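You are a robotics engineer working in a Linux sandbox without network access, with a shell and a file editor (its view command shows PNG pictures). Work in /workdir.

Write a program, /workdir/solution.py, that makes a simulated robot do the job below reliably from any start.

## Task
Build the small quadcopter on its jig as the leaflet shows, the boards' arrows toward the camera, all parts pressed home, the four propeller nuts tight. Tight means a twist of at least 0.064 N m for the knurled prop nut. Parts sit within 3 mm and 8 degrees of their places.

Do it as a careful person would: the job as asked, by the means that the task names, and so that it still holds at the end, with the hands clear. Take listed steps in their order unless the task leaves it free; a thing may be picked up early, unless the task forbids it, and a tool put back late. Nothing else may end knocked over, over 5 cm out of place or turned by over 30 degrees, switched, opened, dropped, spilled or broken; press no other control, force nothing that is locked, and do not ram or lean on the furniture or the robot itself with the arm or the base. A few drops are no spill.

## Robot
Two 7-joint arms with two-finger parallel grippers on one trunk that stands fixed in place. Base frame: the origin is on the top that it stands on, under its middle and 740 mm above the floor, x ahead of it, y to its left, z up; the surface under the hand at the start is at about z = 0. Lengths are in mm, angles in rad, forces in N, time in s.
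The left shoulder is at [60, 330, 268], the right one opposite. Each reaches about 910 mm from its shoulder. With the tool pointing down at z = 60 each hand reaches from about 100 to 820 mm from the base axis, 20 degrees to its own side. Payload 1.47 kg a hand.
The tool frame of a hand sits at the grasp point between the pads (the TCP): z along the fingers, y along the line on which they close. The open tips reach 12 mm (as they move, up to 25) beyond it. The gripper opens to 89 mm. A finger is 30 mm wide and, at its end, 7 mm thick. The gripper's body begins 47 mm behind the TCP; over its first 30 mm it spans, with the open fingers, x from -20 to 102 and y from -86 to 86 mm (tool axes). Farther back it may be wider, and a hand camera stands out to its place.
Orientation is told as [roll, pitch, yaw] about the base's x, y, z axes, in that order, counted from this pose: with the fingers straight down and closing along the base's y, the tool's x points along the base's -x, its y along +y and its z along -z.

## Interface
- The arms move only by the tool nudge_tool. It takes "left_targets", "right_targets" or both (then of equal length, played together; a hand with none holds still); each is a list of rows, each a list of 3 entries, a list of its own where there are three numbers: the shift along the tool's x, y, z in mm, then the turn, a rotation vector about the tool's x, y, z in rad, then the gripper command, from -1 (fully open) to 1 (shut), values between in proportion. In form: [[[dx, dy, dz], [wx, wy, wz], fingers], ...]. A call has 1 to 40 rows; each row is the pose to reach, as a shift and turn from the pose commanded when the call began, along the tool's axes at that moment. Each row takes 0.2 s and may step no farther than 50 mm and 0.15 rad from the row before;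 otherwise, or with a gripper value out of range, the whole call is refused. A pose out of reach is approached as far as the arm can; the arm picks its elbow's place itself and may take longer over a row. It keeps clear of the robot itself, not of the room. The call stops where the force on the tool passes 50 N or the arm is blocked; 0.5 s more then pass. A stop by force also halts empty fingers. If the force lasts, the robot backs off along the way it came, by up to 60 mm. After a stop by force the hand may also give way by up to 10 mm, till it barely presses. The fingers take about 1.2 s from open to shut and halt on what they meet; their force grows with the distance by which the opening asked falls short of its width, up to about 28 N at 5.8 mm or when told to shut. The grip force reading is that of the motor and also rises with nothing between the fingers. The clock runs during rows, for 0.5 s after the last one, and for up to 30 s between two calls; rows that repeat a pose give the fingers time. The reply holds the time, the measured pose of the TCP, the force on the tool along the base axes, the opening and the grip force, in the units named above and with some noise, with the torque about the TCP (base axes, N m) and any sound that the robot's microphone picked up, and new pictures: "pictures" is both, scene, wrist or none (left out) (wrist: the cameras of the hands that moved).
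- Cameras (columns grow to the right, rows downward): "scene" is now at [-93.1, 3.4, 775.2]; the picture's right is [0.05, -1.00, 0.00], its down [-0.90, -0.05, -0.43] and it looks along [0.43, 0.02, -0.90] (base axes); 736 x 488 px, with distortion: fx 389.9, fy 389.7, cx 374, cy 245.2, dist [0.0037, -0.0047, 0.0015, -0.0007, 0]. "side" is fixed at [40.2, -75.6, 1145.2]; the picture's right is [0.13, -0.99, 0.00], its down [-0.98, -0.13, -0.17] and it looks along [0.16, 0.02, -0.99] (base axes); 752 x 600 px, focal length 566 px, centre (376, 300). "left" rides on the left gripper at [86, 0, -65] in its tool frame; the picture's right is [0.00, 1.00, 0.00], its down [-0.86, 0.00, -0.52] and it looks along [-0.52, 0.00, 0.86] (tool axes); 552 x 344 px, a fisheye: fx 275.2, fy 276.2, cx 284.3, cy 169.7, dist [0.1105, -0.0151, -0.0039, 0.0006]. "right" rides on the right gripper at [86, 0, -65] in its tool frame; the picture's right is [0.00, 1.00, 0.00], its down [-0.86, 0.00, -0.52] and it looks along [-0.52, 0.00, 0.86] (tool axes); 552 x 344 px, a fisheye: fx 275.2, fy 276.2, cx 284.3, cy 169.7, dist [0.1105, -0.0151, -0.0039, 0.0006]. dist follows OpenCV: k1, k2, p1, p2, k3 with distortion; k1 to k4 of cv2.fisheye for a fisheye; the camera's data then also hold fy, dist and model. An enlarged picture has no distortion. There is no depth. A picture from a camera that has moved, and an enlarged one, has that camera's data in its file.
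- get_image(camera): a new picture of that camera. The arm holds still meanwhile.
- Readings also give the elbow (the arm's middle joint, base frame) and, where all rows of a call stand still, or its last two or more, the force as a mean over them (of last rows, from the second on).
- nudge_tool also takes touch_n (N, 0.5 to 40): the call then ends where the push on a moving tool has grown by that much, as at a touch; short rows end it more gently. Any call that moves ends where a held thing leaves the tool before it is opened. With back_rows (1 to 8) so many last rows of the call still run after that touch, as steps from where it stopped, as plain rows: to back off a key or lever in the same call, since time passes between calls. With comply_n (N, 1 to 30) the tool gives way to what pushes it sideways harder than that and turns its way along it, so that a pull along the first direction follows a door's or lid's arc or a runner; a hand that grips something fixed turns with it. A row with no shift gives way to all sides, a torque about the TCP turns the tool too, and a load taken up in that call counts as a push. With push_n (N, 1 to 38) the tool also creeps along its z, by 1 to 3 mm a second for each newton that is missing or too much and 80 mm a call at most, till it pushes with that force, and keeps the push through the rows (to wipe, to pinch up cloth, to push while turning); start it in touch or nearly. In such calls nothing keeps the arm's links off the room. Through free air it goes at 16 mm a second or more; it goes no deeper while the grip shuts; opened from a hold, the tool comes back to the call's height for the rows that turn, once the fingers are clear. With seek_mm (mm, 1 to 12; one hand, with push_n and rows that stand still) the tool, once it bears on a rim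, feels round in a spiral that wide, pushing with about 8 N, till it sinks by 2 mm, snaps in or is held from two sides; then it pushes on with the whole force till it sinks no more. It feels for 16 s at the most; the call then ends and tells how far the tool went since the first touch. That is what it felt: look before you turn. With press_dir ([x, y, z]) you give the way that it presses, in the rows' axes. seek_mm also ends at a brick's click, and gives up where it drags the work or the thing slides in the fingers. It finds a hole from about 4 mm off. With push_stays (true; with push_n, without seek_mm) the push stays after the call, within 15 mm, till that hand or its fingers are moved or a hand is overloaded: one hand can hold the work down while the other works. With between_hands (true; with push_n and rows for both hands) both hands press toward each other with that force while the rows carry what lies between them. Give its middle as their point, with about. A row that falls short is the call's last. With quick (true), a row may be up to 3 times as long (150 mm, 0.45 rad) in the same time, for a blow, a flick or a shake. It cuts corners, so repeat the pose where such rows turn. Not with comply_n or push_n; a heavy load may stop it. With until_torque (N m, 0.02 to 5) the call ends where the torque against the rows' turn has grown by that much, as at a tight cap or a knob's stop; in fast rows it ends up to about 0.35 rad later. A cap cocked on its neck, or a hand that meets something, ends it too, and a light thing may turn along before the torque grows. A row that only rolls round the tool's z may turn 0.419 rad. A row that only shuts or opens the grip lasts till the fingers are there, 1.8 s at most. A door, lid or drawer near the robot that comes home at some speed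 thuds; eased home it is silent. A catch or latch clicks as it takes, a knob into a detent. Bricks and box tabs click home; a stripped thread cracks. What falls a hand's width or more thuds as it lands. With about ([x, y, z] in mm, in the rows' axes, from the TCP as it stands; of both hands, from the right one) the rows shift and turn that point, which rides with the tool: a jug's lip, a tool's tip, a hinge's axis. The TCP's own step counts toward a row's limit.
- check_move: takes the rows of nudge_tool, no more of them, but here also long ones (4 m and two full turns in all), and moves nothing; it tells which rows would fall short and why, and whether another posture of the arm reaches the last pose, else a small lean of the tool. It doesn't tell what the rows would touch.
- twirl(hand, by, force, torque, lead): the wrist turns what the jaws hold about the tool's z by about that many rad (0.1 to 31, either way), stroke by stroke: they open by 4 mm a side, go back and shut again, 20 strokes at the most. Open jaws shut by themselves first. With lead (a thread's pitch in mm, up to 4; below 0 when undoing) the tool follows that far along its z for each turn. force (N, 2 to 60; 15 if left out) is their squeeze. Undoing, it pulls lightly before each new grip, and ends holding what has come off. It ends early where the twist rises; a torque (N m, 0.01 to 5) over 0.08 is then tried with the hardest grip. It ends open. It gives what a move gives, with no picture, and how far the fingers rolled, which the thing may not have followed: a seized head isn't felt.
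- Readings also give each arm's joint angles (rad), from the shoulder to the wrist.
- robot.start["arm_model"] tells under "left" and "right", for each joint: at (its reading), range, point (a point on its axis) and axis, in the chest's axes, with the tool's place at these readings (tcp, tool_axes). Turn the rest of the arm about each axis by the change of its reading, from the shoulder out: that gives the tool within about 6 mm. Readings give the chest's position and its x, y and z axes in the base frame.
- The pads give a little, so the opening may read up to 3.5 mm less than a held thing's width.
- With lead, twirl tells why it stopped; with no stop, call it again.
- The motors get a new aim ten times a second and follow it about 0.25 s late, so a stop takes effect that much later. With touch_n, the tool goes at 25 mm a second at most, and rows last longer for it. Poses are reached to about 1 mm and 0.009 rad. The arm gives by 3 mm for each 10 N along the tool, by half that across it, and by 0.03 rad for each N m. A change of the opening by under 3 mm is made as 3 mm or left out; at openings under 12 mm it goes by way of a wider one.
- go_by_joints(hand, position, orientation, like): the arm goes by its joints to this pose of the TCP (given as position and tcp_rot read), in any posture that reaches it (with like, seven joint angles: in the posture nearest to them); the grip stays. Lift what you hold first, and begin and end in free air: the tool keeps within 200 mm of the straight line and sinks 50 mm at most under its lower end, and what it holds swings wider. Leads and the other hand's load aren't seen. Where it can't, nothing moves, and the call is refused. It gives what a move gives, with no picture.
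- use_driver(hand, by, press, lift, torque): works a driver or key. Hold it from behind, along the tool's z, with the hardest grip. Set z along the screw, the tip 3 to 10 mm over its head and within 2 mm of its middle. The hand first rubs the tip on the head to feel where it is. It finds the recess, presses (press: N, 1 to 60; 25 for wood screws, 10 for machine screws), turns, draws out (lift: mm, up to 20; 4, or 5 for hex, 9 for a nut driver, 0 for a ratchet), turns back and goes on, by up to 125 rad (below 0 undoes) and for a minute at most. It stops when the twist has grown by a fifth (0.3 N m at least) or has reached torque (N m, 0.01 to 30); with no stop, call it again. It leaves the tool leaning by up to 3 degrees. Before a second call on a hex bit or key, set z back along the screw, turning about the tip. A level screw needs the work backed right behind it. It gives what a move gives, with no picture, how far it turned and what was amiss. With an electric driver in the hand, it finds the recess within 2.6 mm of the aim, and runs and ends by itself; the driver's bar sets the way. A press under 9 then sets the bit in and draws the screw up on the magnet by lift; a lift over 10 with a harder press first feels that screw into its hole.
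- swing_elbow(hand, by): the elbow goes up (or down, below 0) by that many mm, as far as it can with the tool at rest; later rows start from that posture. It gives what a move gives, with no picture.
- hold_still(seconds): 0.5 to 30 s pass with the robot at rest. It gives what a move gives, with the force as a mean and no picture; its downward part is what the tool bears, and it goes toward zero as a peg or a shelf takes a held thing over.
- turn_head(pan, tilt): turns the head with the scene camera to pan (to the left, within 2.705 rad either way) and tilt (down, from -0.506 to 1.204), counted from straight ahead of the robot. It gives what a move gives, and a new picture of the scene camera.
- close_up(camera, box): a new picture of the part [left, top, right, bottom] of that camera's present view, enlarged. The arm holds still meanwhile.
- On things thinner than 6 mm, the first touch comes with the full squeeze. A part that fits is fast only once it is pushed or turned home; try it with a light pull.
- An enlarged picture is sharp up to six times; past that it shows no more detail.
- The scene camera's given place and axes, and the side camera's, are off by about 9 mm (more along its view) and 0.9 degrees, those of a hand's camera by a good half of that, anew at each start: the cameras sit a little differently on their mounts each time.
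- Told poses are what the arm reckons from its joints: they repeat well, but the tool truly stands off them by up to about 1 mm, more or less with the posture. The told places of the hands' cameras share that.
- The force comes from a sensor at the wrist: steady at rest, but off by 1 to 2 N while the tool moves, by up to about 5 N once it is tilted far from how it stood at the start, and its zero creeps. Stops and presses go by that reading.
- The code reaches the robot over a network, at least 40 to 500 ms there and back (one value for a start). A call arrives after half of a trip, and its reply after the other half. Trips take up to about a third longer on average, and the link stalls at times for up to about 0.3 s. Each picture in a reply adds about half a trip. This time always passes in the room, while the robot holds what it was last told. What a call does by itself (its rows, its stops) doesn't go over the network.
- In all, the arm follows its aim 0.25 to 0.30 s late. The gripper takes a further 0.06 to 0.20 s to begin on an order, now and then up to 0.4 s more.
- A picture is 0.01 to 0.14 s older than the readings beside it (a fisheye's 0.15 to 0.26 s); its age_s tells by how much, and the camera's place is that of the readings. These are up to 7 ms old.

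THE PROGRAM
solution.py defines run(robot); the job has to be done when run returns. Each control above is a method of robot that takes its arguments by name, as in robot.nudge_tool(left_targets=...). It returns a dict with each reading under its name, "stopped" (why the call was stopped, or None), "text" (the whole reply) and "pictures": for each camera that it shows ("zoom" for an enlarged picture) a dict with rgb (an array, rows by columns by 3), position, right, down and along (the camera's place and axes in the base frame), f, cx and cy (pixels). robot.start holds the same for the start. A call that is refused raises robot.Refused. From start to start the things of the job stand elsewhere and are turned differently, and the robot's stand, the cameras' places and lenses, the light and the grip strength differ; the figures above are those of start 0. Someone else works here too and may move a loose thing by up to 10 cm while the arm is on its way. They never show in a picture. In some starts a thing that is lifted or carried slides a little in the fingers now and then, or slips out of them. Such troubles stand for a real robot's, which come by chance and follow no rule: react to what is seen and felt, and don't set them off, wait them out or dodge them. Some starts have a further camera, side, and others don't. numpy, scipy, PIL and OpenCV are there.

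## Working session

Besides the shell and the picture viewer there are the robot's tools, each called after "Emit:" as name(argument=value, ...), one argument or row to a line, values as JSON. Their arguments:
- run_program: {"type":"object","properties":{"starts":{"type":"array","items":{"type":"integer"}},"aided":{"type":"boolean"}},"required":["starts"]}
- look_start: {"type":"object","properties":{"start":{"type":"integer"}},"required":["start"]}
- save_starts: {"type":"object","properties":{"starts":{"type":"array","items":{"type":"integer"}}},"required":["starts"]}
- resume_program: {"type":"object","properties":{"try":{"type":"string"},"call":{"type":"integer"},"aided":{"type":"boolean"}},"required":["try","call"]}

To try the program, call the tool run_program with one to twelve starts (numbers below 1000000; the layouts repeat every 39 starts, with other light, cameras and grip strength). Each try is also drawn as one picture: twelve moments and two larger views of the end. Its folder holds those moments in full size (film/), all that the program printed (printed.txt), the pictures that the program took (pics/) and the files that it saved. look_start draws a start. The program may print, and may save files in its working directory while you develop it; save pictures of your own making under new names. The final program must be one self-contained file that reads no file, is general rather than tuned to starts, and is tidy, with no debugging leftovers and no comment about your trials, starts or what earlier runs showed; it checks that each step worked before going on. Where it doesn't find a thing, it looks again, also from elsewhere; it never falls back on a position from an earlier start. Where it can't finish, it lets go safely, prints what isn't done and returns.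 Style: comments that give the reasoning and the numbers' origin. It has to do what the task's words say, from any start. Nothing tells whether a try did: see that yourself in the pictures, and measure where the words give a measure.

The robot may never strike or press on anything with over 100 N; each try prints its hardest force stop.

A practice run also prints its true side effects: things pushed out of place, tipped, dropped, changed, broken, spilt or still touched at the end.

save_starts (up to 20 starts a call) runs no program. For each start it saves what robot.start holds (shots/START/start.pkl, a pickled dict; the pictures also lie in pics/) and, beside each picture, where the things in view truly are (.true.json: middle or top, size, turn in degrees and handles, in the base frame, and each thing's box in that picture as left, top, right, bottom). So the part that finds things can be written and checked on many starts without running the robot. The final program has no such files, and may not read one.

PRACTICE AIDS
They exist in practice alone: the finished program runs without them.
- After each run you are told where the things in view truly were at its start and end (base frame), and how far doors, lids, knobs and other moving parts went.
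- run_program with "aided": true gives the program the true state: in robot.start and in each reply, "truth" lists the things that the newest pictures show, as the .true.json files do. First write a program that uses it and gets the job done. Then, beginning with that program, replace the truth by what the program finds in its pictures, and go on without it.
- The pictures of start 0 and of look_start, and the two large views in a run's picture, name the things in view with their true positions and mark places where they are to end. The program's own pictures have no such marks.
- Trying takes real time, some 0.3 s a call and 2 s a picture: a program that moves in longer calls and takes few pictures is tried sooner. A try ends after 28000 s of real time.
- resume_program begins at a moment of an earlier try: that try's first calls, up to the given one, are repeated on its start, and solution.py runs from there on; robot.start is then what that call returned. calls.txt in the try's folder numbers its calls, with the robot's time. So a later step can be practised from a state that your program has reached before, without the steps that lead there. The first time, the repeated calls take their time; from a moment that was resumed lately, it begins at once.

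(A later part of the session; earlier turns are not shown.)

View /workdir/v/a.png

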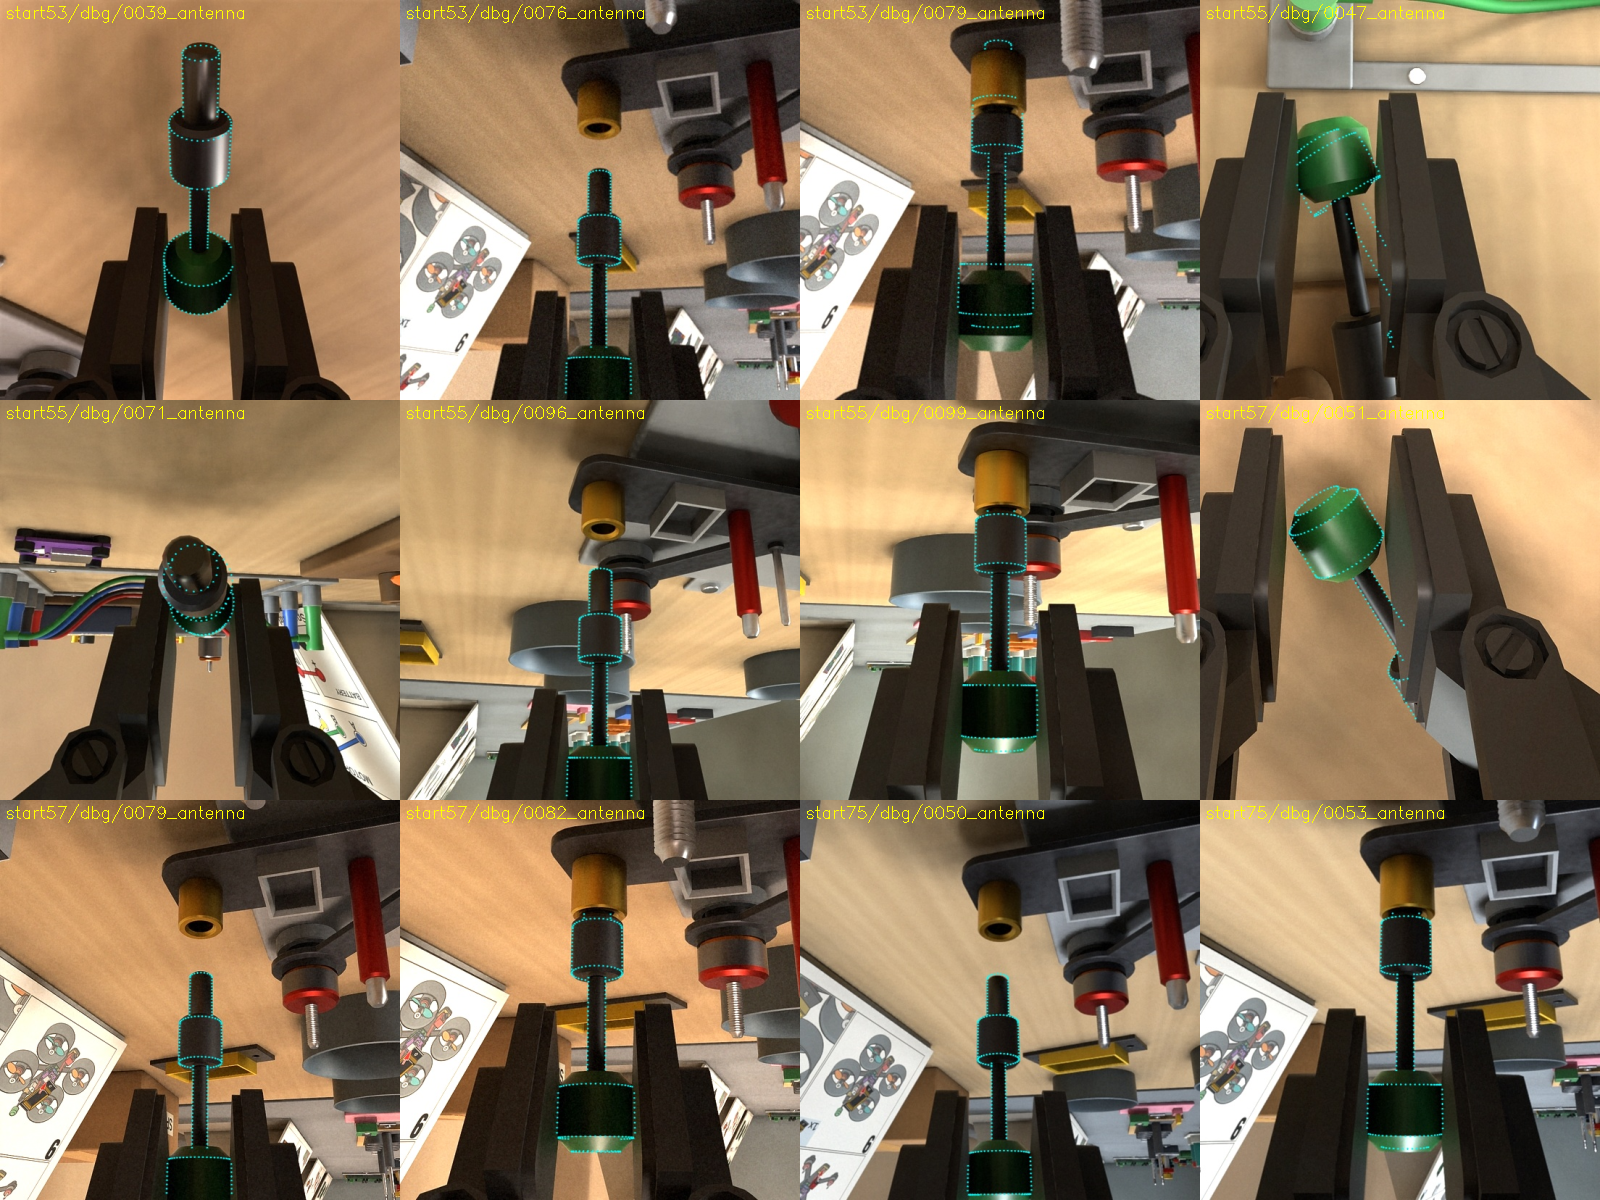

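```bash
cd /workdir; wc -l src/*.py; ls runs | tail -20; cat build.sh
```

```text
    75 src/10_geometry.py
   155 src/20_shapes.py
   224 src/30_vision.py
   212 src/40_models.py
   238 src/45_finding.py
   219 src/50_arm.py
   152 src/55_room.py
   121 src/58_moving.py
   247 src/60_seeing.py
   234 src/70_planning.py
   269 src/75_handling.py
    79 src/80_job.py
  2225 total
017_start40
018_start39
018_start40
019_start90
019_start92
020_start90
021_start102
021_start129
022_start129
022_start90
023_start129
023_start90
024_start66
024_start67
024_start75
024_start83
025_start53
025_start55
025_start57
025_start75
#!/bin/bash
# build.sh [extra dev file]  -> solution.py
cd /workdir; cat src/*.py $@ > solution.py; python3 -m py_compile solution.py
```

```bash
cd /workdir; cat src/80_job.py
```

```text
# ---------------------------------------------------------------------------------------------
# The job.
# ---------------------------------------------------------------------------------------------

class Job:
    def __init__(self, robot):
        self.mover = Mover(robot)
        self.lookout = Lookout(robot, self.mover)
        self.planner = self.hands = None

    def survey(self):
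        self.lookout.survey()
        self.planner, self.hands = Planner(self.mover), Hands(self.mover, self.lookout)

    def clear_away(self, parts):
        """The move that takes the first of these parts that can be gripped to a free spot, or None."""
        moves = (self.planner.to_table(self.lookout.examine(part)) for part in parts)
        return next(filter(None, moves), None)

    def next_move(self, seat, attempt):
        """The next move toward having a part on this seat. What is in the way goes first."""
        planner = self.planner
        move = self.clear_away(planner.crowding(seat))
        if move is None:
            part = self.lookout.find(seat.kind)
            leaning_on_it = [other for other in planner.neighbours(part, 2) if other.kind is ANTENNA]
            move = (self.clear_away(leaning_on_it) or planner.next_move(part, seat, attempt)
                    or self.clear_away(planner.neighbours(part, 40)))
            if move is None:
                part.measured, self.mover.failed = False, []
                raise Trouble(f"the {seat.kind.name} cannot be gripped")
        return move

    def bring(self, seat):
        """Brings a part onto a seat and gives that move."""
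        self.mover.failed = []
        for attempt in range(20):
            try:
                move = self.next_move(seat, attempt)
                self.hands.pick(move)
                if move.seat:
                    self.hands.insert(move)
                    return move
                self.hands.put_down(move)
            except Trouble as trouble:
                print(f"Trying anew: {trouble}.")
                self.hands.recover()
        raise Hopeless(f"the {seat.kind.name} cannot be brought to its seat")

    def mount(self, seat):
        move = self.bring(seat)
        if seat.kind.press:
            self.hands.snap_in(move)
        if seat.kind is NUT:
            self.hands.tighten(move)
        self.mover.room.mounted.append(Part(seat.kind, move.on_frame))

    def withdraw(self):
        """Sets down what is still held and parks the working arm."""
        if self.hands:
            self.hands.recover()
            self.mover.use(None)


def run(robot):
    job, to_do = Job(robot), list(SEATS)
    try:
        job.survey()
        while to_do:
            job.mount(to_do[0])
            print(f"Mounted: {to_do.pop(0).name}.")
    except (Trouble, Hopeless, robot.Refused) as reason:
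        print(f"Stopping, since {reason}. Not done: {'; '.join(seat.name for seat in to_do)}.")
    try:
        job.withdraw()
    except (Trouble, robot.Refused) as reason:
        print(f"The hand is not parked, since {reason}.")
```

```bash
cd /workdir; cat src/75_handling.py
```

```text
# ---------------------------------------------------------------------------------------------
# Handling a part: every step is checked by the fingers, the wrist's force or a picture.
# ---------------------------------------------------------------------------------------------

TIGHT = 0.064               # N m, as the task asks
THREAD_PITCH = 0.8          # of the M5 shafts


class Hands:
    def __init__(self, mover, lookout):
        self.mover, self.lookout, self.room = mover, lookout, mover.room
        self.held = None                    # the Move whose part has left the table and not arrived

    # Taking and carrying

    @staticmethod
    def holds(move):
        """The pads give, so the opening reads up to 3.5 mm under the part's width. One taken askew may turn."""
        if move.arm.squeeze < 8:
            move.arm.set_opening(0)
        return move.kind.sides[0][1] - 4.5 < move.arm.width < move.width + 1.5

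    def check_hold(self, move):
        if not self.holds(move):
            raise Trouble(f"the {move.kind.name} has slipped out")

    def ban(self, move, tool, reason):
        """Keeps the planner from choosing this pose of the hand again."""
        self.mover.failed.append((move.arm, tool))
        raise Trouble(reason)

    def pick(self, move):
        arm, part, kind, raised = move.arm, move.part, move.kind, self.mover.raised
        tool, opening = part.pose @ move.grip, move.width + 2 * move.margin
        part.measured = False               # whatever happens now, it needs a new look afterwards
        self.lookout.take_up(arm)
        self.mover.travel(arm, self.mover.lifted(arm, tool))
        arm.set_opening(opening)
        if not arm.can_glide(tool):
            self.ban(move, tool, f"the {arm.side} arm cannot get down to the {kind.name}")
        # A last look from just above, in the posture of the grasp, takes out the arm's own error
        # and shows whether someone has moved the part meanwhile.
        tips = carry(tool, hand_model(move.width, move.width)[1])[:, 2].min()
        rise = max(part.cloud()[:, 2].max(), 20) + 12 - tips
        if not arm.glide(raised(tool, rise), pace=25):
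            self.ban(move, tool, f"the hand was stopped above the {kind.name}")
        view = arm.view(part.centre(), kind.radius + 8)
        slack = 1.5, 1.5, 0.2, 0.002, 0.002, 0.01 if kind.period else 0.001
        fit = best_fit(view, kind.shape, [part.pose], 4, slack)
        if fit.share < 0.5:
            raise Trouble(f"the {kind.name} has moved")
        part.pose = fit.pose
        tool = part.pose @ move.grip
        arm.glide(raised(tool, rise - 7), pace=10)
        if not arm.glide(tool, pace=2.5, touch_n=4):
            if arm.pose[2, 3] - tool[2, 3] > 2:
                self.ban(move, tool, f"the fingers met something beside the {kind.name}")
            arm.glide(shift(z=1.0) @ arm.pose)
        arm.set_opening(0)
        if not self.holds(move):
            arm.set_opening(opening)
            self.ban(move, tool, f"the fingers missed the {kind.name}")
        # The pads centre the part between them; along x and z it is where it lay.
        move.grip = move.grip @ shift(*(inverse(tool) @ arm.pose)[:3, 3] * [1, 0, 1])
        self.room.loose.remove(part)
        self.held = move
        arm.glide(raised(arm.aim, 14), pace=5)
        self.check_hold(move)

    def carry_over(self, move, height):
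        """Carries the part to that height above its goal."""
        arm, tool, load = move.arm, move.goal @ move.grip, carry(inverse(move.grip), move.kind.cloud)
        self.mover.travel(arm, self.mover.lifted(arm, tool, load), load)
        self.check_hold(move)
        arrived = arm.glide(self.mover.raised(tool, height), pace=5, touch_n=8)
        self.check_hold(move)
        if not arrived:
            self.ban(move, tool, f"the {move.kind.name} was stopped on its way down")

    @staticmethod
    def measure_grip(move, view):
        """Finds in a picture how the part sits in the fingers; it may have slid or swung there."""
        arm = move.arm
        pads, expected = arm.pose @ shift(z=tip_reach(move.width) - 5), arm.pose @ inverse(move.grip)
        poses = [shift(z=-drop) @ pads @ turn(y=swing) @ inverse(pads) @ expected
                 for drop in (0, 2, 4, 7) for swing in (0, -0.07, 0.07, -0.15, 0.15, -0.23, 0.23)]
        if move.kind is ANTENNA:
            # Hanging by its head, it swings far more readily than it slides.
            fits = [refine([view], ANTENNA.shape, expected, (1.2, 0.5, 1.2, 0.01, 0.1, 0.002), pads, start)
                    for start in poses[:21]]
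            fit = max(fits, key=lambda fit: fit.share)
        else:
            fit = best_fit(view, move.kind.shape, poses, 3, (1.0, 0.5, 0.5, 0.004, 0.008, 0.005), pads)
        if fit.share > 0.4:
            move.grip = inverse(fit.pose) @ arm.pose

    # Setting down on the table

    def put_down(self, move, insist=False):
        arm, part = move.arm, move.part
        self.carry_over(move, 25)
        self.measure_grip(move, arm.view(carry(arm.pose @ inverse(move.grip), move.kind.middle), move.kind.radius + 8))
        tool = move.goal @ move.grip
        arm.glide(self.mover.raised(tool, 8), pace=10)
        if not arm.glide(shift(z=-1.5) @ tool, pace=0.8, touch_n=2.5):
            if arm.pose[2, 3] - tool[2, 3] > 4 and not insist:
                self.ban(move, tool, f"something lies under the {move.kind.name}")
            arm.glide(shift(z=0.5) @ arm.pose)
        arm.set_opening(move.width + 2 * move.margin)
        self.held, part.pose = None, move.after
        self.room.loose.append(part)
        arm.glide(self.mover.raised(arm.aim, 35), pace=12)

    def recover(self):
        """Empties the hand after a trouble: puts the part back, or notes where it must have fallen."""
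        move = self.held
        if move is None:
            return
        arm, part = move.arm, move.part
        arm.set_opening(0)
        if self.holds(move):
            move.goal = move.after = part.pose
            try:
                self.put_down(move, insist=True)
                return
            except Trouble:
                if self.holds(move):
                    raise
        way = carry(arm.pose @ inverse(move.grip), move.kind.middle) - part.centre()
        self.room.loose.append(Part(move.kind, shift(*way[:2]) @ part.pose))
        self.held, self.mover.failed = None, []

    # Mounting

    def align(self, move):
        """Measures the part in the fingers and its seat in one picture, so that the camera's error cancels."""
        arm, kind = move.arm, move.kind
        held, mouth = carry(arm.pose @ inverse(move.grip), kind.middle), move.goal[:3, 3] + [0, 0, move.seat.entry]
        view = arm.view((held + mouth) / 2, max(kind.radius + np.linalg.norm(held - mouth) / 2, 36))
        self.measure_grip(move, view)
        view.screens += placed(kind.shape, arm.pose @ inverse(move.grip))
        slack = 1, 1, 0.4, 0.001, 0.001, 0.002
        frame = refine([view], self.room.assembly(), arm.frame, slack, shift(*move.goal[:3, 3])).pose
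        move.goal = frame @ move.on_frame

    def height_on_seat(self, move, expected):
        """How far above its place a picture shows the part; inf if it does not show it there."""
        arm, kind = move.arm, move.kind
        view = arm.view(carry(move.goal, kind.middle), max(kind.radius + 10, 36))
        view.screens += placed(self.room.assembly(), move.goal @ inverse(move.on_frame))
        poses = [shift(z=height) @ move.goal for height in (expected, *np.arange(0, move.seat.entry + 2, 2.5))]
        fit = best_fit(view, kind.shape, poses, 1.5, (0.5, 0.5, 1.5, 0.01, 0.01, 0.03 if kind.period else 0.001))
        return fit.pose[2, 3] - move.goal[2, 3] if fit.share > 0.4 else np.inf

    def is_beside_seat(self, move):
        """The antenna can slide off its socket's rim and come down as far outside, 10 mm off its axis."""
        arm = move.arm
        if move.kind is not ANTENNA:
            return False
        view = arm.view(carry(move.goal, ANTENNA.middle), ANTENNA.radius + 12)
        view.screens += placed(self.room.assembly(), move.goal @ inverse(move.on_frame))
        self.measure_grip(move, view)
        return np.linalg.norm((arm.pose @ inverse(move.grip) - move.goal)[:2, 3]) > 5

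    def clear_of(self, move, height):
        """Lifts the open fingers till their tips are that high above the part's place."""
        rise = move.goal[2, 3] + height - move.arm.lowest()
        if rise > 1:
            move.arm.glide(shift(z=rise) @ move.arm.aim, pace=8)

    def insert(self, move):
        """Leads the part onto its seat and lets go.

        A picture is least sure along its sight, so further tries are shifted that way.
        """
        arm, seat, kind = move.arm, move.seat, move.kind
        self.carry_over(move, seat.entry + 14)
        for offset in (0, 1.1, -1.1, 0, 2.2, -2.2):
            self.align(move)
            tool = shift(*levelled(arm.aim)[:3, 0] * offset) @ move.goal @ move.grip
            arm.glide(shift(z=seat.entry + 3) @ tool, pace=5)
            arm.heard_snap = False
            # The arm gives under the push, so the aim lies deeper.
            if arm.glide(shift(z=-2 - 0.7 * seat.push) @ tool, pace=1.2, touch_n=seat.push):
                arm.glide(shift(z=arm.pose[2, 3] - tool[2, 3]) @ tool, pace=4)
            self.check_hold(move)
            if arm.pose[2, 3] - tool[2, 3] < seat.let_go and not self.is_beside_seat(move):
                arm.set_opening(move.width + 2 * RELEASE_MARGIN)
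                self.clear_of(move, kind.press[0] + 5.5 if kind.press else kind.cloud[:, 2].max() + 11)
                if self.height_on_seat(move, seat.rest) < seat.rest + 2.5:
                    self.held = None
                    return
                arm.glide(shift(z=seat.rest) @ tool, pace=2.5, touch_n=4)
                arm.set_opening(0)
            print(f"The {kind.name} did not go down; leading it on anew.")
            arm.glide(shift(z=seat.entry + 14) @ tool, pace=5)
            self.check_hold(move)
        raise Trouble(f"the {kind.name} does not go onto its seat")

    @staticmethod
    def upright_over(move, height, opening):
        """The tool's pose with the fingers straight down and their tips that high above the part's place."""
        aside = (move.goal @ inverse(move.on_frame))[:3, 0] * move.seat.aside
        return shift(*move.goal[:3, 3] + aside + [0, 0, height + tip_reach(opening)]) @ levelled(move.arm.aim)

    def press(self, move):
        """Presses the part with the fingertips, harder step by step, till it snaps past its catch.

        The catches take 17 to 28 N. The arm gives on a slant, so each step takes back the drift.
        """
        arm = move.arm
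        ready, home = (self.upright_over(move, height, 0) for height in move.kind.press)
        arm.glide(shift(z=max(5.5, arm.lowest() - move.goal[2, 3] - move.kind.press[0])) @ ready, pace=15)
        arm.glide(ready, pace=5)
        arm.set_opening(0)
        arm.glide(shift(z=5.5) @ home, pace=3)
        idle, aim = arm.force, home
        for _ in range(12):
            push = arm.force - idle
            aim = shift(*(home - arm.pose)[:2, 3] + 0.15 * push[:2], -np.clip((40 - push[2]) / 5, 1.5, 3.5)) @ aim
            arm.glide(aim, pace=1.5)
            left = arm.pose[2, 3] - home[2, 3]
            if arm.heard_snap or arm.reply["stopped"] or (arm.force - idle)[2] > 36 or left < -3:
                break
        arm.glide(shift(z=left) @ home, pace=4)
        if arm.width > 5:
            arm.set_opening(move.width + 2 * RELEASE_MARGIN)
        arm.glide(shift(z=6.5) @ ready, pace=5)

    def snap_in(self, move):
        """Presses a part till it is heard to snap in. Failing that, a picture has to show it down."""
        for _ in range(3):
            if move.arm.heard_snap:
                return
            self.press(move)
        if not move.arm.heard_snap:
            move.arm.set_opening(FULL_OPENING / 2)
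            if self.height_on_seat(move, 0) > 2.5:
                raise Hopeless(f"the {move.kind.name} cannot be pressed home")
            print(f"The {move.kind.name} is down, but was not heard to snap in.")

    def bears_twist(self, move):
        """Turns a nut on in small steps with the hardest grip. Tells whether it took the twist asked for."""
        arm = move.arm
        idle = arm.twist
        arm.set_opening(0)
        for _ in range(16):
            # A step adds 0.02 to 0.1 N m on a nut that is down.
            arm.glide(*[arm.aim @ turn(z=0.012)] * 3)
            if arm.twist - idle > 1.3 * TIGHT:
                break
        tight = arm.twist - idle > 1.3 * TIGHT
        arm.set_opening(move.width + 8)
        return tight

    def tighten(self, move):
        """Tightens a nut. The fingers follow the thread and start anew each time, to stay off the blades."""
        arm = move.arm
        for _ in range(6):
            arm.glide(self.upright_over(move, 6.5, move.width), opening=move.width + 8, pace=8)
            if arm.twirl(by=31, force=15, torque=1.17 * TIGHT, lead=THREAD_PITCH):
                arm.glide(self.upright_over(move, 4, move.width), pace=8)
                if self.bears_twist(move):
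                    self.clear_of(move, 25)
                    if self.height_on_seat(move, 0) < 2.5:
                        return
        raise Hopeless("the nut does not run down tight")
```

```bash
cd /workdir; cat src/58_moving.py src/60_seeing.py
```

```text
# ---------------------------------------------------------------------------------------------
# Getting about. One arm works at a time, while the other waits aside.
# ---------------------------------------------------------------------------------------------

ARM_CHANGE_COST = 4


class Mover:
    def __init__(self, robot):
        self.arms = [Arm(robot, "left"), Arm(robot, "right")]
        self.active = None                  # the arm that is not parked
        self.room = None                    # known after the first look round
        self.failed = []                    # (arm, tool pose) that turned out not to work

    @staticmethod
    def parking(arm):
        """A pose high up beside the robot, out of the head's sight and the other arm's way."""
        side = np.sign(arm.kin.base[1])
        return shift(*(arm.kin.base + [-34, 430 * side, 400])) @ turn(z=0.05 * side) @ FINGERS_DOWN

    def use(self, arm):
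        """Makes this the working arm (or none) and parks the other."""
        if self.active not in (None, arm):
            self.travel(self.active, self.parking(self.active))
        self.active = arm

    @staticmethod
    def hand_points(opening, load=None):
        """Points on the hand and on its load, in the tool frame."""
        points = hand_model(10 * int(opening / 10 + 1), 20)[1][::2]
        return points if load is None else np.vstack([points, load[::4]])

    def raised(self, tool, height):
        """The pose that much higher. Close by the robot's body a tilted hand backs out along its fingers."""
        if min(solid.distance(tool[None, :3, 3])[0] for solid in self.room.plinths) < 70:
            return tool @ shift(z=height / tool[2, 2])
        return shift(z=height) @ tool

    def lifted(self, arm, tool, load=None):
        """The pose above this one at which hand and load pass over all low things."""
        lowest = carry(tool, self.hand_points(arm.opening, load))[:, 2].min()
        return self.raised(tool, max(0.0, TALLEST_NEAR + 13 - lowest))

    def workable(self, arm, tool, opening):
        """Whether the arm can take this pose, with the fingers that far open, and rise from it."""
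        for other, pose in self.failed:
            if (other is arm and np.linalg.norm((pose - tool)[:2, 3]) < 30
                    and np.linalg.norm(as_step(inverse(pose) @ tool)[3:]) < 0.5):
                return False
        poses = tool, self.lifted(arm, tool)
        if any(arm.kin.posture(pose) is None for pose in poses):
            return False
        # Near its body the robot has limits of its own, so it is asked.
        if min(solid.distance(carry(tool, [[0, 0, -60]]))[0] for solid in self.room.robot) > 120:
            return True
        between = [self.raised(tool, height) for height in (15, 45) if tool[2, 3] + height < poses[1][2, 3]]
        return all(arm.is_allowed(pose, opening) for pose in [*poses, *between])

    def arm_cost(self, arm, tool):
        """Changing arms and long turns take time; the ends of the reach and the other arm cramp it."""
        cost = 0.3 * abs(wrap(heading(tool) - heading(arm.aim))) if arm is self.active else ARM_CHANGE_COST
        for other in self.arms:
            reach = np.hypot(*(tool[:3, 3] - other.kin.base)[:2])
            cost += max(0, 250 - reach) / 20 + max(0, reach - 620) / 25 if other is arm else max(0, 260 - reach) / 14
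        return cost

    @staticmethod
    def routes(arm, goal):
        """Ways to a goal as lists of poses: the direct one, then ever higher ones, also drawn in."""
        def drawn_in(pose):
            out = (pose[:3, 3] - arm.kin.base) * [1, 1, 0]
            return shift(*(380 * unit(out) - out)) @ pose

        yield [goal]
        for height in (190, 260, 340, 410):
            first, last = (shift(z=max(0.0, height - pose[2, 3])) @ pose for pose in (arm.aim, goal))
            leaving = [], [first], [first, drawn_in(first)], [drawn_in(first)]
            arriving = [], [last], [drawn_in(last), last], [drawn_in(last)]
            for out, back in sorted(itertools.product(leaving, arriving), key=lambda ways: len(ways[0] + ways[1]))[1:]:
                yield out + back + [goal]

    def legs(self, arm, route, points, least):
        """(pose, posture) for each leg of a route, or None if it passes nearer to something than least.

        Short and upright legs go in a straight line and have no posture; the others go by the joints.
        """
        legs, here, now = [], arm.aim, arm.q
        shares = np.linspace(0.06, 0.94, 12)
        for pose in route:
            way, step = (pose - here)[:3, 3], as_step(inverse(here) @ pose)
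            q = next((q for q in (arm.kin.posture(pose, reserve) for reserve in (1.0, 0.2)) if q is not None), None)
            if q is None:
                return None
            straight = np.linalg.norm(way[:2]) < 70 and np.linalg.norm(step[3:]) < 0.3 and abs(q[6] - now[6]) < 1.5
            passed = (here @ as_pose(share * step) if straight else arm.kin.forward(now + share * (q - now))[0]
                      for share in shares)
            if any(self.room.clearance(carry(tool, points)) < least for tool in passed):
                return None
            if np.abs(step).max() > 1e-3:
                legs.append((pose, None if straight else q))
            here, now = pose, q
        return legs

    def travel(self, arm, goal, load=None):
        """Lifts the hand and brings it to a pose in free air."""
        start = self.lifted(arm, arm.aim, load)
        if start[2, 3] > arm.aim[2, 3] + 6 and not arm.glide(start, pace=30):
            raise Trouble(f"the {arm.side} hand was stopped on its way up")
        points = self.hand_points(arm.opening, load)
        # Where start or goal lie close to something, the way need not keep farther off than they do.
        least = min([8] + [self.room.clearance(carry(pose, points)) - 3 for pose in (arm.aim, goal)])
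        plans = (self.legs(arm, route, points, least) for route in self.routes(arm, goal))
        for legs in itertools.islice((legs for legs in plans if legs is not None), 3):
            if all(arm.glide(pose) if q is None else arm.swing(pose, q) for pose, q in legs):
                return
            if arm.reply["stopped"]:
                break
        self.failed.append((arm, goal))
        raise Trouble(f"the {arm.side} hand did not get through")


# ---------------------------------------------------------------------------------------------
# Looking: the head's camera finds things, the hands' cameras measure them.
# ---------------------------------------------------------------------------------------------

LOOK_HEIGHT = 135           # of the TCP for a look from above


class Lookout:
    """Keeps the Room up to date."""

    def __init__(self, robot, mover):
        self.robot, self.mover, self.room = robot, mover, None
        self.head_view = None
        self.scene_correction, self.scene_wood = np.eye(4), WOOD_RATIOS
        self.unexplored = np.zeros((0, 3))  # points of the table that no camera has made out
        self.dismissed = []                 # sightings of the head that a close look did not bear out

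    # The first look round

    def scene_tiles(self, points, count):
        """count by count overlapping enlargements of where the head sees these points."""
        pixels = self.head_view.project(points)
        low, high = np.clip([pixels.min(0), pixels.max(0)], 0, self.head_view.size)
        step = (high - low) / (count + 0.25)
        corners = (low + step * index for index in itertools.product(range(count), repeat=2))
        boxes = (np.r_[corner, np.minimum(corner + 1.25 * step, high)] for corner in corners)
        return [self.robot.close_up(camera="scene", box=box.tolist())["pictures"]["zoom"] for box in boxes]

    def spot_frame(self):
        """Finds the frame with the head's camera, turning the head if need be.

        Gives its pose, the whole picture and an enlarged one of the frame.
        """
        pan, tilt = self.robot.start["head pan, tilt"]
        for more_pan, more_tilt in ((0, 0), (0, -0.25), (0.6, -0.1), (-0.6, -0.1)):
            picture = self.robot.turn_head(pan=pan + more_pan, tilt=tilt + more_tilt)["pictures"]["scene"]
            self.scene_wood = wood_colour(picture["rgb"])[2]
            self.head_view = View(picture, wood=self.scene_wood)
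            doubled = dict(picture, rgb=cv2.resize(picture["rgb"], None, fx=2, fy=2, interpolation=cv2.INTER_CUBIC),
                           **{key: 2 * picture[key] for key in ("f", "cx", "cy")})
            rough = find_frame(View(doubled, wood=self.scene_wood))[1]
            if rough is not None:
                enlarged, = self.scene_tiles(carry(rough, ring_of(140, 0)), 1)
                merit, frame = find_frame(View(enlarged, wood=self.scene_wood))
                if merit > LEAST_MERIT:
                    return frame, picture, enlarged
        raise Trouble("the frame is not to be seen")

    def survey(self):
        """Finds the frame, the leaflet and the parts."""
        mover = self.mover
        for arm in mover.arms:
            # The hands start high up, so they can swing aside at once.
            arm.swing(mover.parking(arm), arm.kin.posture(mover.parking(arm)))
        rough, picture, enlarged = self.spot_frame()
        bases = [arm.kin.base for arm in mover.arms]
        self.room = mover.room = Room(rough, self.head_view, bases)
        for arm in mover.arms:
            mover.travel(arm, mover.parking(arm))
        tiles = self.scene_tiles(self.room.table_points(40), 3)
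        self.take_up(min(mover.arms, key=lambda arm: mover.arm_cost(arm, rough)))
        # The frame as the hand measured it tells how the head's camera is off.
        view, frame = View(enlarged), self.room.frame
        start = rough @ turn(z=np.pi * (frame[:3, 0] @ rough[:3, 0] < 0))
        seen = refine([view], FRAME, frame, (6, 6, 9, 0.012, 0.012, 0.012), view.pose, start, (3, 2, 1.5, 1, 1, 0.7))
        self.scene_correction = frame @ inverse(seen.pose)
        self.head_view = View(picture, self.scene_correction)
        self.room = mover.room = Room(frame, self.head_view, bases)
        self.take_in_scene(tiles)

    def frame_shots(self, arm, height, angles):
        """(tool pose, picture) of the frame with the hand turned by each of these angles."""
        place, shots = self.room.frame[:3, 3], []
        above = shift(*place[:2], height) @ turn(z=np.arctan2(*(place - arm.kin.base)[1::-1]))
        for angle, aside in zip(angles, (35, -35, 35, -35)):
            tools = (above @ shift(-nearer, aside) @ turn(z=angle + np.pi) @ FINGERS_DOWN for nearer in (0, 50, 100))
            for tool in (tool for tool in tools if self.mover.workable(arm, tool, arm.opening)):
                with contextlib.suppress(Trouble):
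                    self.mover.travel(arm, tool)
                    shots.append((arm.pose, arm.photo(place, 120)))
                    break
        return shots

    def take_up(self, arm):
        """Makes this the working arm. The first time, finds how its camera sits, and the frame.

        Four pictures with the hand turned tell the two apart; where they fail, four more are taken.
        """
        room = self.room
        self.mover.use(arm)
        if arm.frame is not None:
            return
        shots = self.frame_shots(arm, 160, (-2.3, -0.8, 0.8, 2.3))
        found = (hand_eye(shots, room.assembly(), room.frame)
                 or hand_eye(shots + self.frame_shots(arm, 210, (1.8, 0.4, -0.4, -1.8)), room.assembly(), room.frame))
        if found is None:
            raise Trouble(f"the {arm.side} hand's camera cannot make out the frame")
        arm.mount, arm.frame = found
        arm.wood = np.median([wood_colour(picture["rgb"])[2] for _, picture in shots], axis=0)
        room.frame = arm.frame

    # Keeping track of the loose parts

    def take_in(self, views, kinds, barred=()):
        """Looks for these kinds in the views, and forgets parts that are not where they were."""
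        room, found, shown = self.room, [], []
        masks = [room.masked(view) for view in views]
        for (view, masked), part in itertools.product(zip(views, masks), room.loose):
            if view.lookup(~masked, part.cloud()[::10]).mean() > 0.8:
                merit, pose = locate(view, part.kind, swivelled(part.kind, part.pose, (-0.1, 0, 0.1)), 12)
                found.append(Part(part.kind, pose, merit))
                shown.append(part)
        room.loose = [part for part in room.loose if part not in shown]
        for kind in [kind for kind in KINDS if kind in kinds or any(p.kind is kind and p.merit < 0.5 for p in found)]:
            for view, masked in zip(views, masks):
                found += sightings(view, kind, lambda points: room.on_table(points) & ~view.lookup(masked, points))
        # A large part that convinces goes first, since a patch on it may look like a small one.
        for part in sorted(found, key=lambda part: -part.merit - (part.merit > FAIR_MERIT and part.kind.radius > 25)):
            rivals = room.loose + [other for other in barred if other.kind is part.kind]
            if (part.merit > LEAST_MERIT and room.on_table(part.centre()[None])[0]
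                    and not any(overlap(part, other) for other in rivals)):
                room.add(part)

    def take_in_scene(self, tiles):
        room = self.room
        views = [View(picture, self.scene_correction, wood=self.scene_wood) for picture in tiles]
        self.take_in(views, KINDS, self.dismissed)
        room.overviews, room.last_sight = [room.sight(view) for view in views], None
        points = room.table_points(12)
        self.unexplored = points[~np.any([view.lookup(room.known(view), points) for view in views], axis=0)]

    def look_down_on(self, point, dislike, height=LOOK_HEIGHT):
        """Brings a hand camera over a point and gives its arm. dislike rates a place of the camera."""
        mover, options = self.mover, []
        for arm, yaw, back in itertools.product(mover.arms, np.arange(16) * np.pi / 8, (0, 60, -50, 125)):
            tool = shift(point[0], point[1], height) @ turn(z=yaw) @ FINGERS_DOWN @ shift(back)
            eye = (tool @ HAND_CAMERA)[:3, 3]
            # A camera that stands back looks between the fingers.
            opening = max(arm.opening, 50) if back > 0 else arm.opening
            if not self.room.hidden(np.array([point]), eye)[0]:
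                options.append((mover.arm_cost(arm, tool) + abs(back) / 40 + dislike(eye), arm, tool, opening))
        possible = ((arm, tool, opening) for _, arm, tool, opening in sorted(options, key=lambda option: option[0])
                    if self.room.clearance(carry(tool, mover.hand_points(opening))) > 15
                    and mover.workable(arm, tool, opening))
        for arm, tool, opening in itertools.islice(possible, 4):
            try:
                self.take_up(arm)
                mover.travel(arm, tool)
                if opening > arm.opening:
                    arm.set_opening(opening)
                return arm
            except Trouble as trouble:
                print(f"Trying another view: {trouble}.")
        raise Trouble("no hand camera gets there")

    def look_round(self, arm, point, radius, kind):
        view = arm.view(point, radius)
        self.take_in([view], [kind] + self.room.wanting())
        self.room.last_sight = self.room.sight(view)
        return view

    def explore(self, kind):
        """Looks with a hand at a patch of table that has not been made out; large and near ones first."""
        room, points = self.room, self.unexplored
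        sizes = spatial.KDTree(points).query_ball_point(points, 40, return_length=True)
        aim = points[np.argmax(sizes - np.linalg.norm(points - room.frame[:3, 3], axis=1) / 8)]
        apart = np.linalg.norm(points - aim, axis=1)
        done = apart < 110
        try:
            arm = self.look_down_on(aim, lambda eye: 30 * room.hidden(points[done], eye).mean(), height=220)
            view = self.look_round(arm, aim, 160, kind)
            # A part at the edge of what is hidden may show too little of itself.
            blocked = ~view.shows(view.project(points)) | room.hidden(points, view.eye, view.screens)
            done &= (apart < 25) | (spatial.KDTree(points[blocked]).query(points)[0] > 20)
        except Trouble as trouble:
            print(f"A patch of the table stays unseen: {trouble}.")
        self.unexplored = points[~done]

    def find(self, kind):
        """A loose part of this kind, measured.

        If none is known, the head looks again. Then come the doubtful sightings, and the patches
        of the table that the head cannot make out; and all that once more.
        """
        mover, scans = self.mover, 0
        for _ in range(80):
            known = [part for part in self.room.loose if part.kind is kind and (scans or part.merit > FAIR_MERIT)]
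            if known:
                try:
                    return self.examine(min(known, key=lambda part: mover.arm_cost(mover.active or mover.arms[0], part.pose)
                                            - 100 * min(part.merit, 0.7)))
                except Trouble as trouble:
                    print(f"Looking on: {trouble}.")
            elif scans and len(self.unexplored):
                self.explore(kind)
            elif scans < 2:
                self.dismissed = [] if scans else self.dismissed
                mover.use(None)
                self.take_in_scene(self.scene_tiles(self.room.table_points(40), 3))
                scans += 1
            else:
                break
        raise Hopeless(f"no {kind.name} is to be seen")

    def examine(self, part):
        """Measures a loose part and its surroundings from close by; gives it as it is now."""
        if part.measured:
            return part
        kind, place = part.kind, part.centre()
        try:
            arm = self.look_down_on(place, self.dislike_for(part, []))
            self.look_round(arm, place, 110, kind)
            found = [other for other in self.room.loose
                     if other.kind is kind and (other.merit > FAIR_MERIT or kind is ANTENNA)
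                     and np.linalg.norm(other.centre() - place) < 25]
            if not found:
                raise Trouble(f"the {kind.name} is not where it was seen")
            part, views = found[0], []
            for _ in range(4):
                if views:
                    arm = self.look_down_on(part.centre(), self.dislike_for(part, views))
                views.append(arm.view(part.centre(), kind.radius + 10))
                if measure(part, views):
                    part.measured = True
                    return part
            raise Trouble(f"the {kind.name} cannot be made out")
        except Trouble:
            self.dismissed.append(part)
            self.room.loose = [other for other in self.room.loose if other.kind is not kind or not overlap(other, part)]
            raise

    def dislike_for(self, part, views):
        """A look should show the whole part, and another one another side.

        The LED of a lying receiver may be on any of its four narrow faces, which show on a slant.
        """
        centre, cloud = part.centre(), part.cloud()[::20]
        faces = np.vstack([part.pose[:3, 1:3].T, -part.pose[:3, 1:3].T])

        def dislike(eye):
            sights = unit(np.array([eye] + [view.eye for view in views]) - centre)
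            cost = 40 * self.room.hidden(cloud, eye).mean() + 4 * np.sum(unit(sights[1:, :2]) @ unit(sights[0, :2]))
            if part.kind is RECEIVER and part.is_lying():
                cost += 10 * np.clip((0.4 - (sights @ faces.T).max(0)) / 0.2, 0, 1).sum()
            return cost
        return dislike
```

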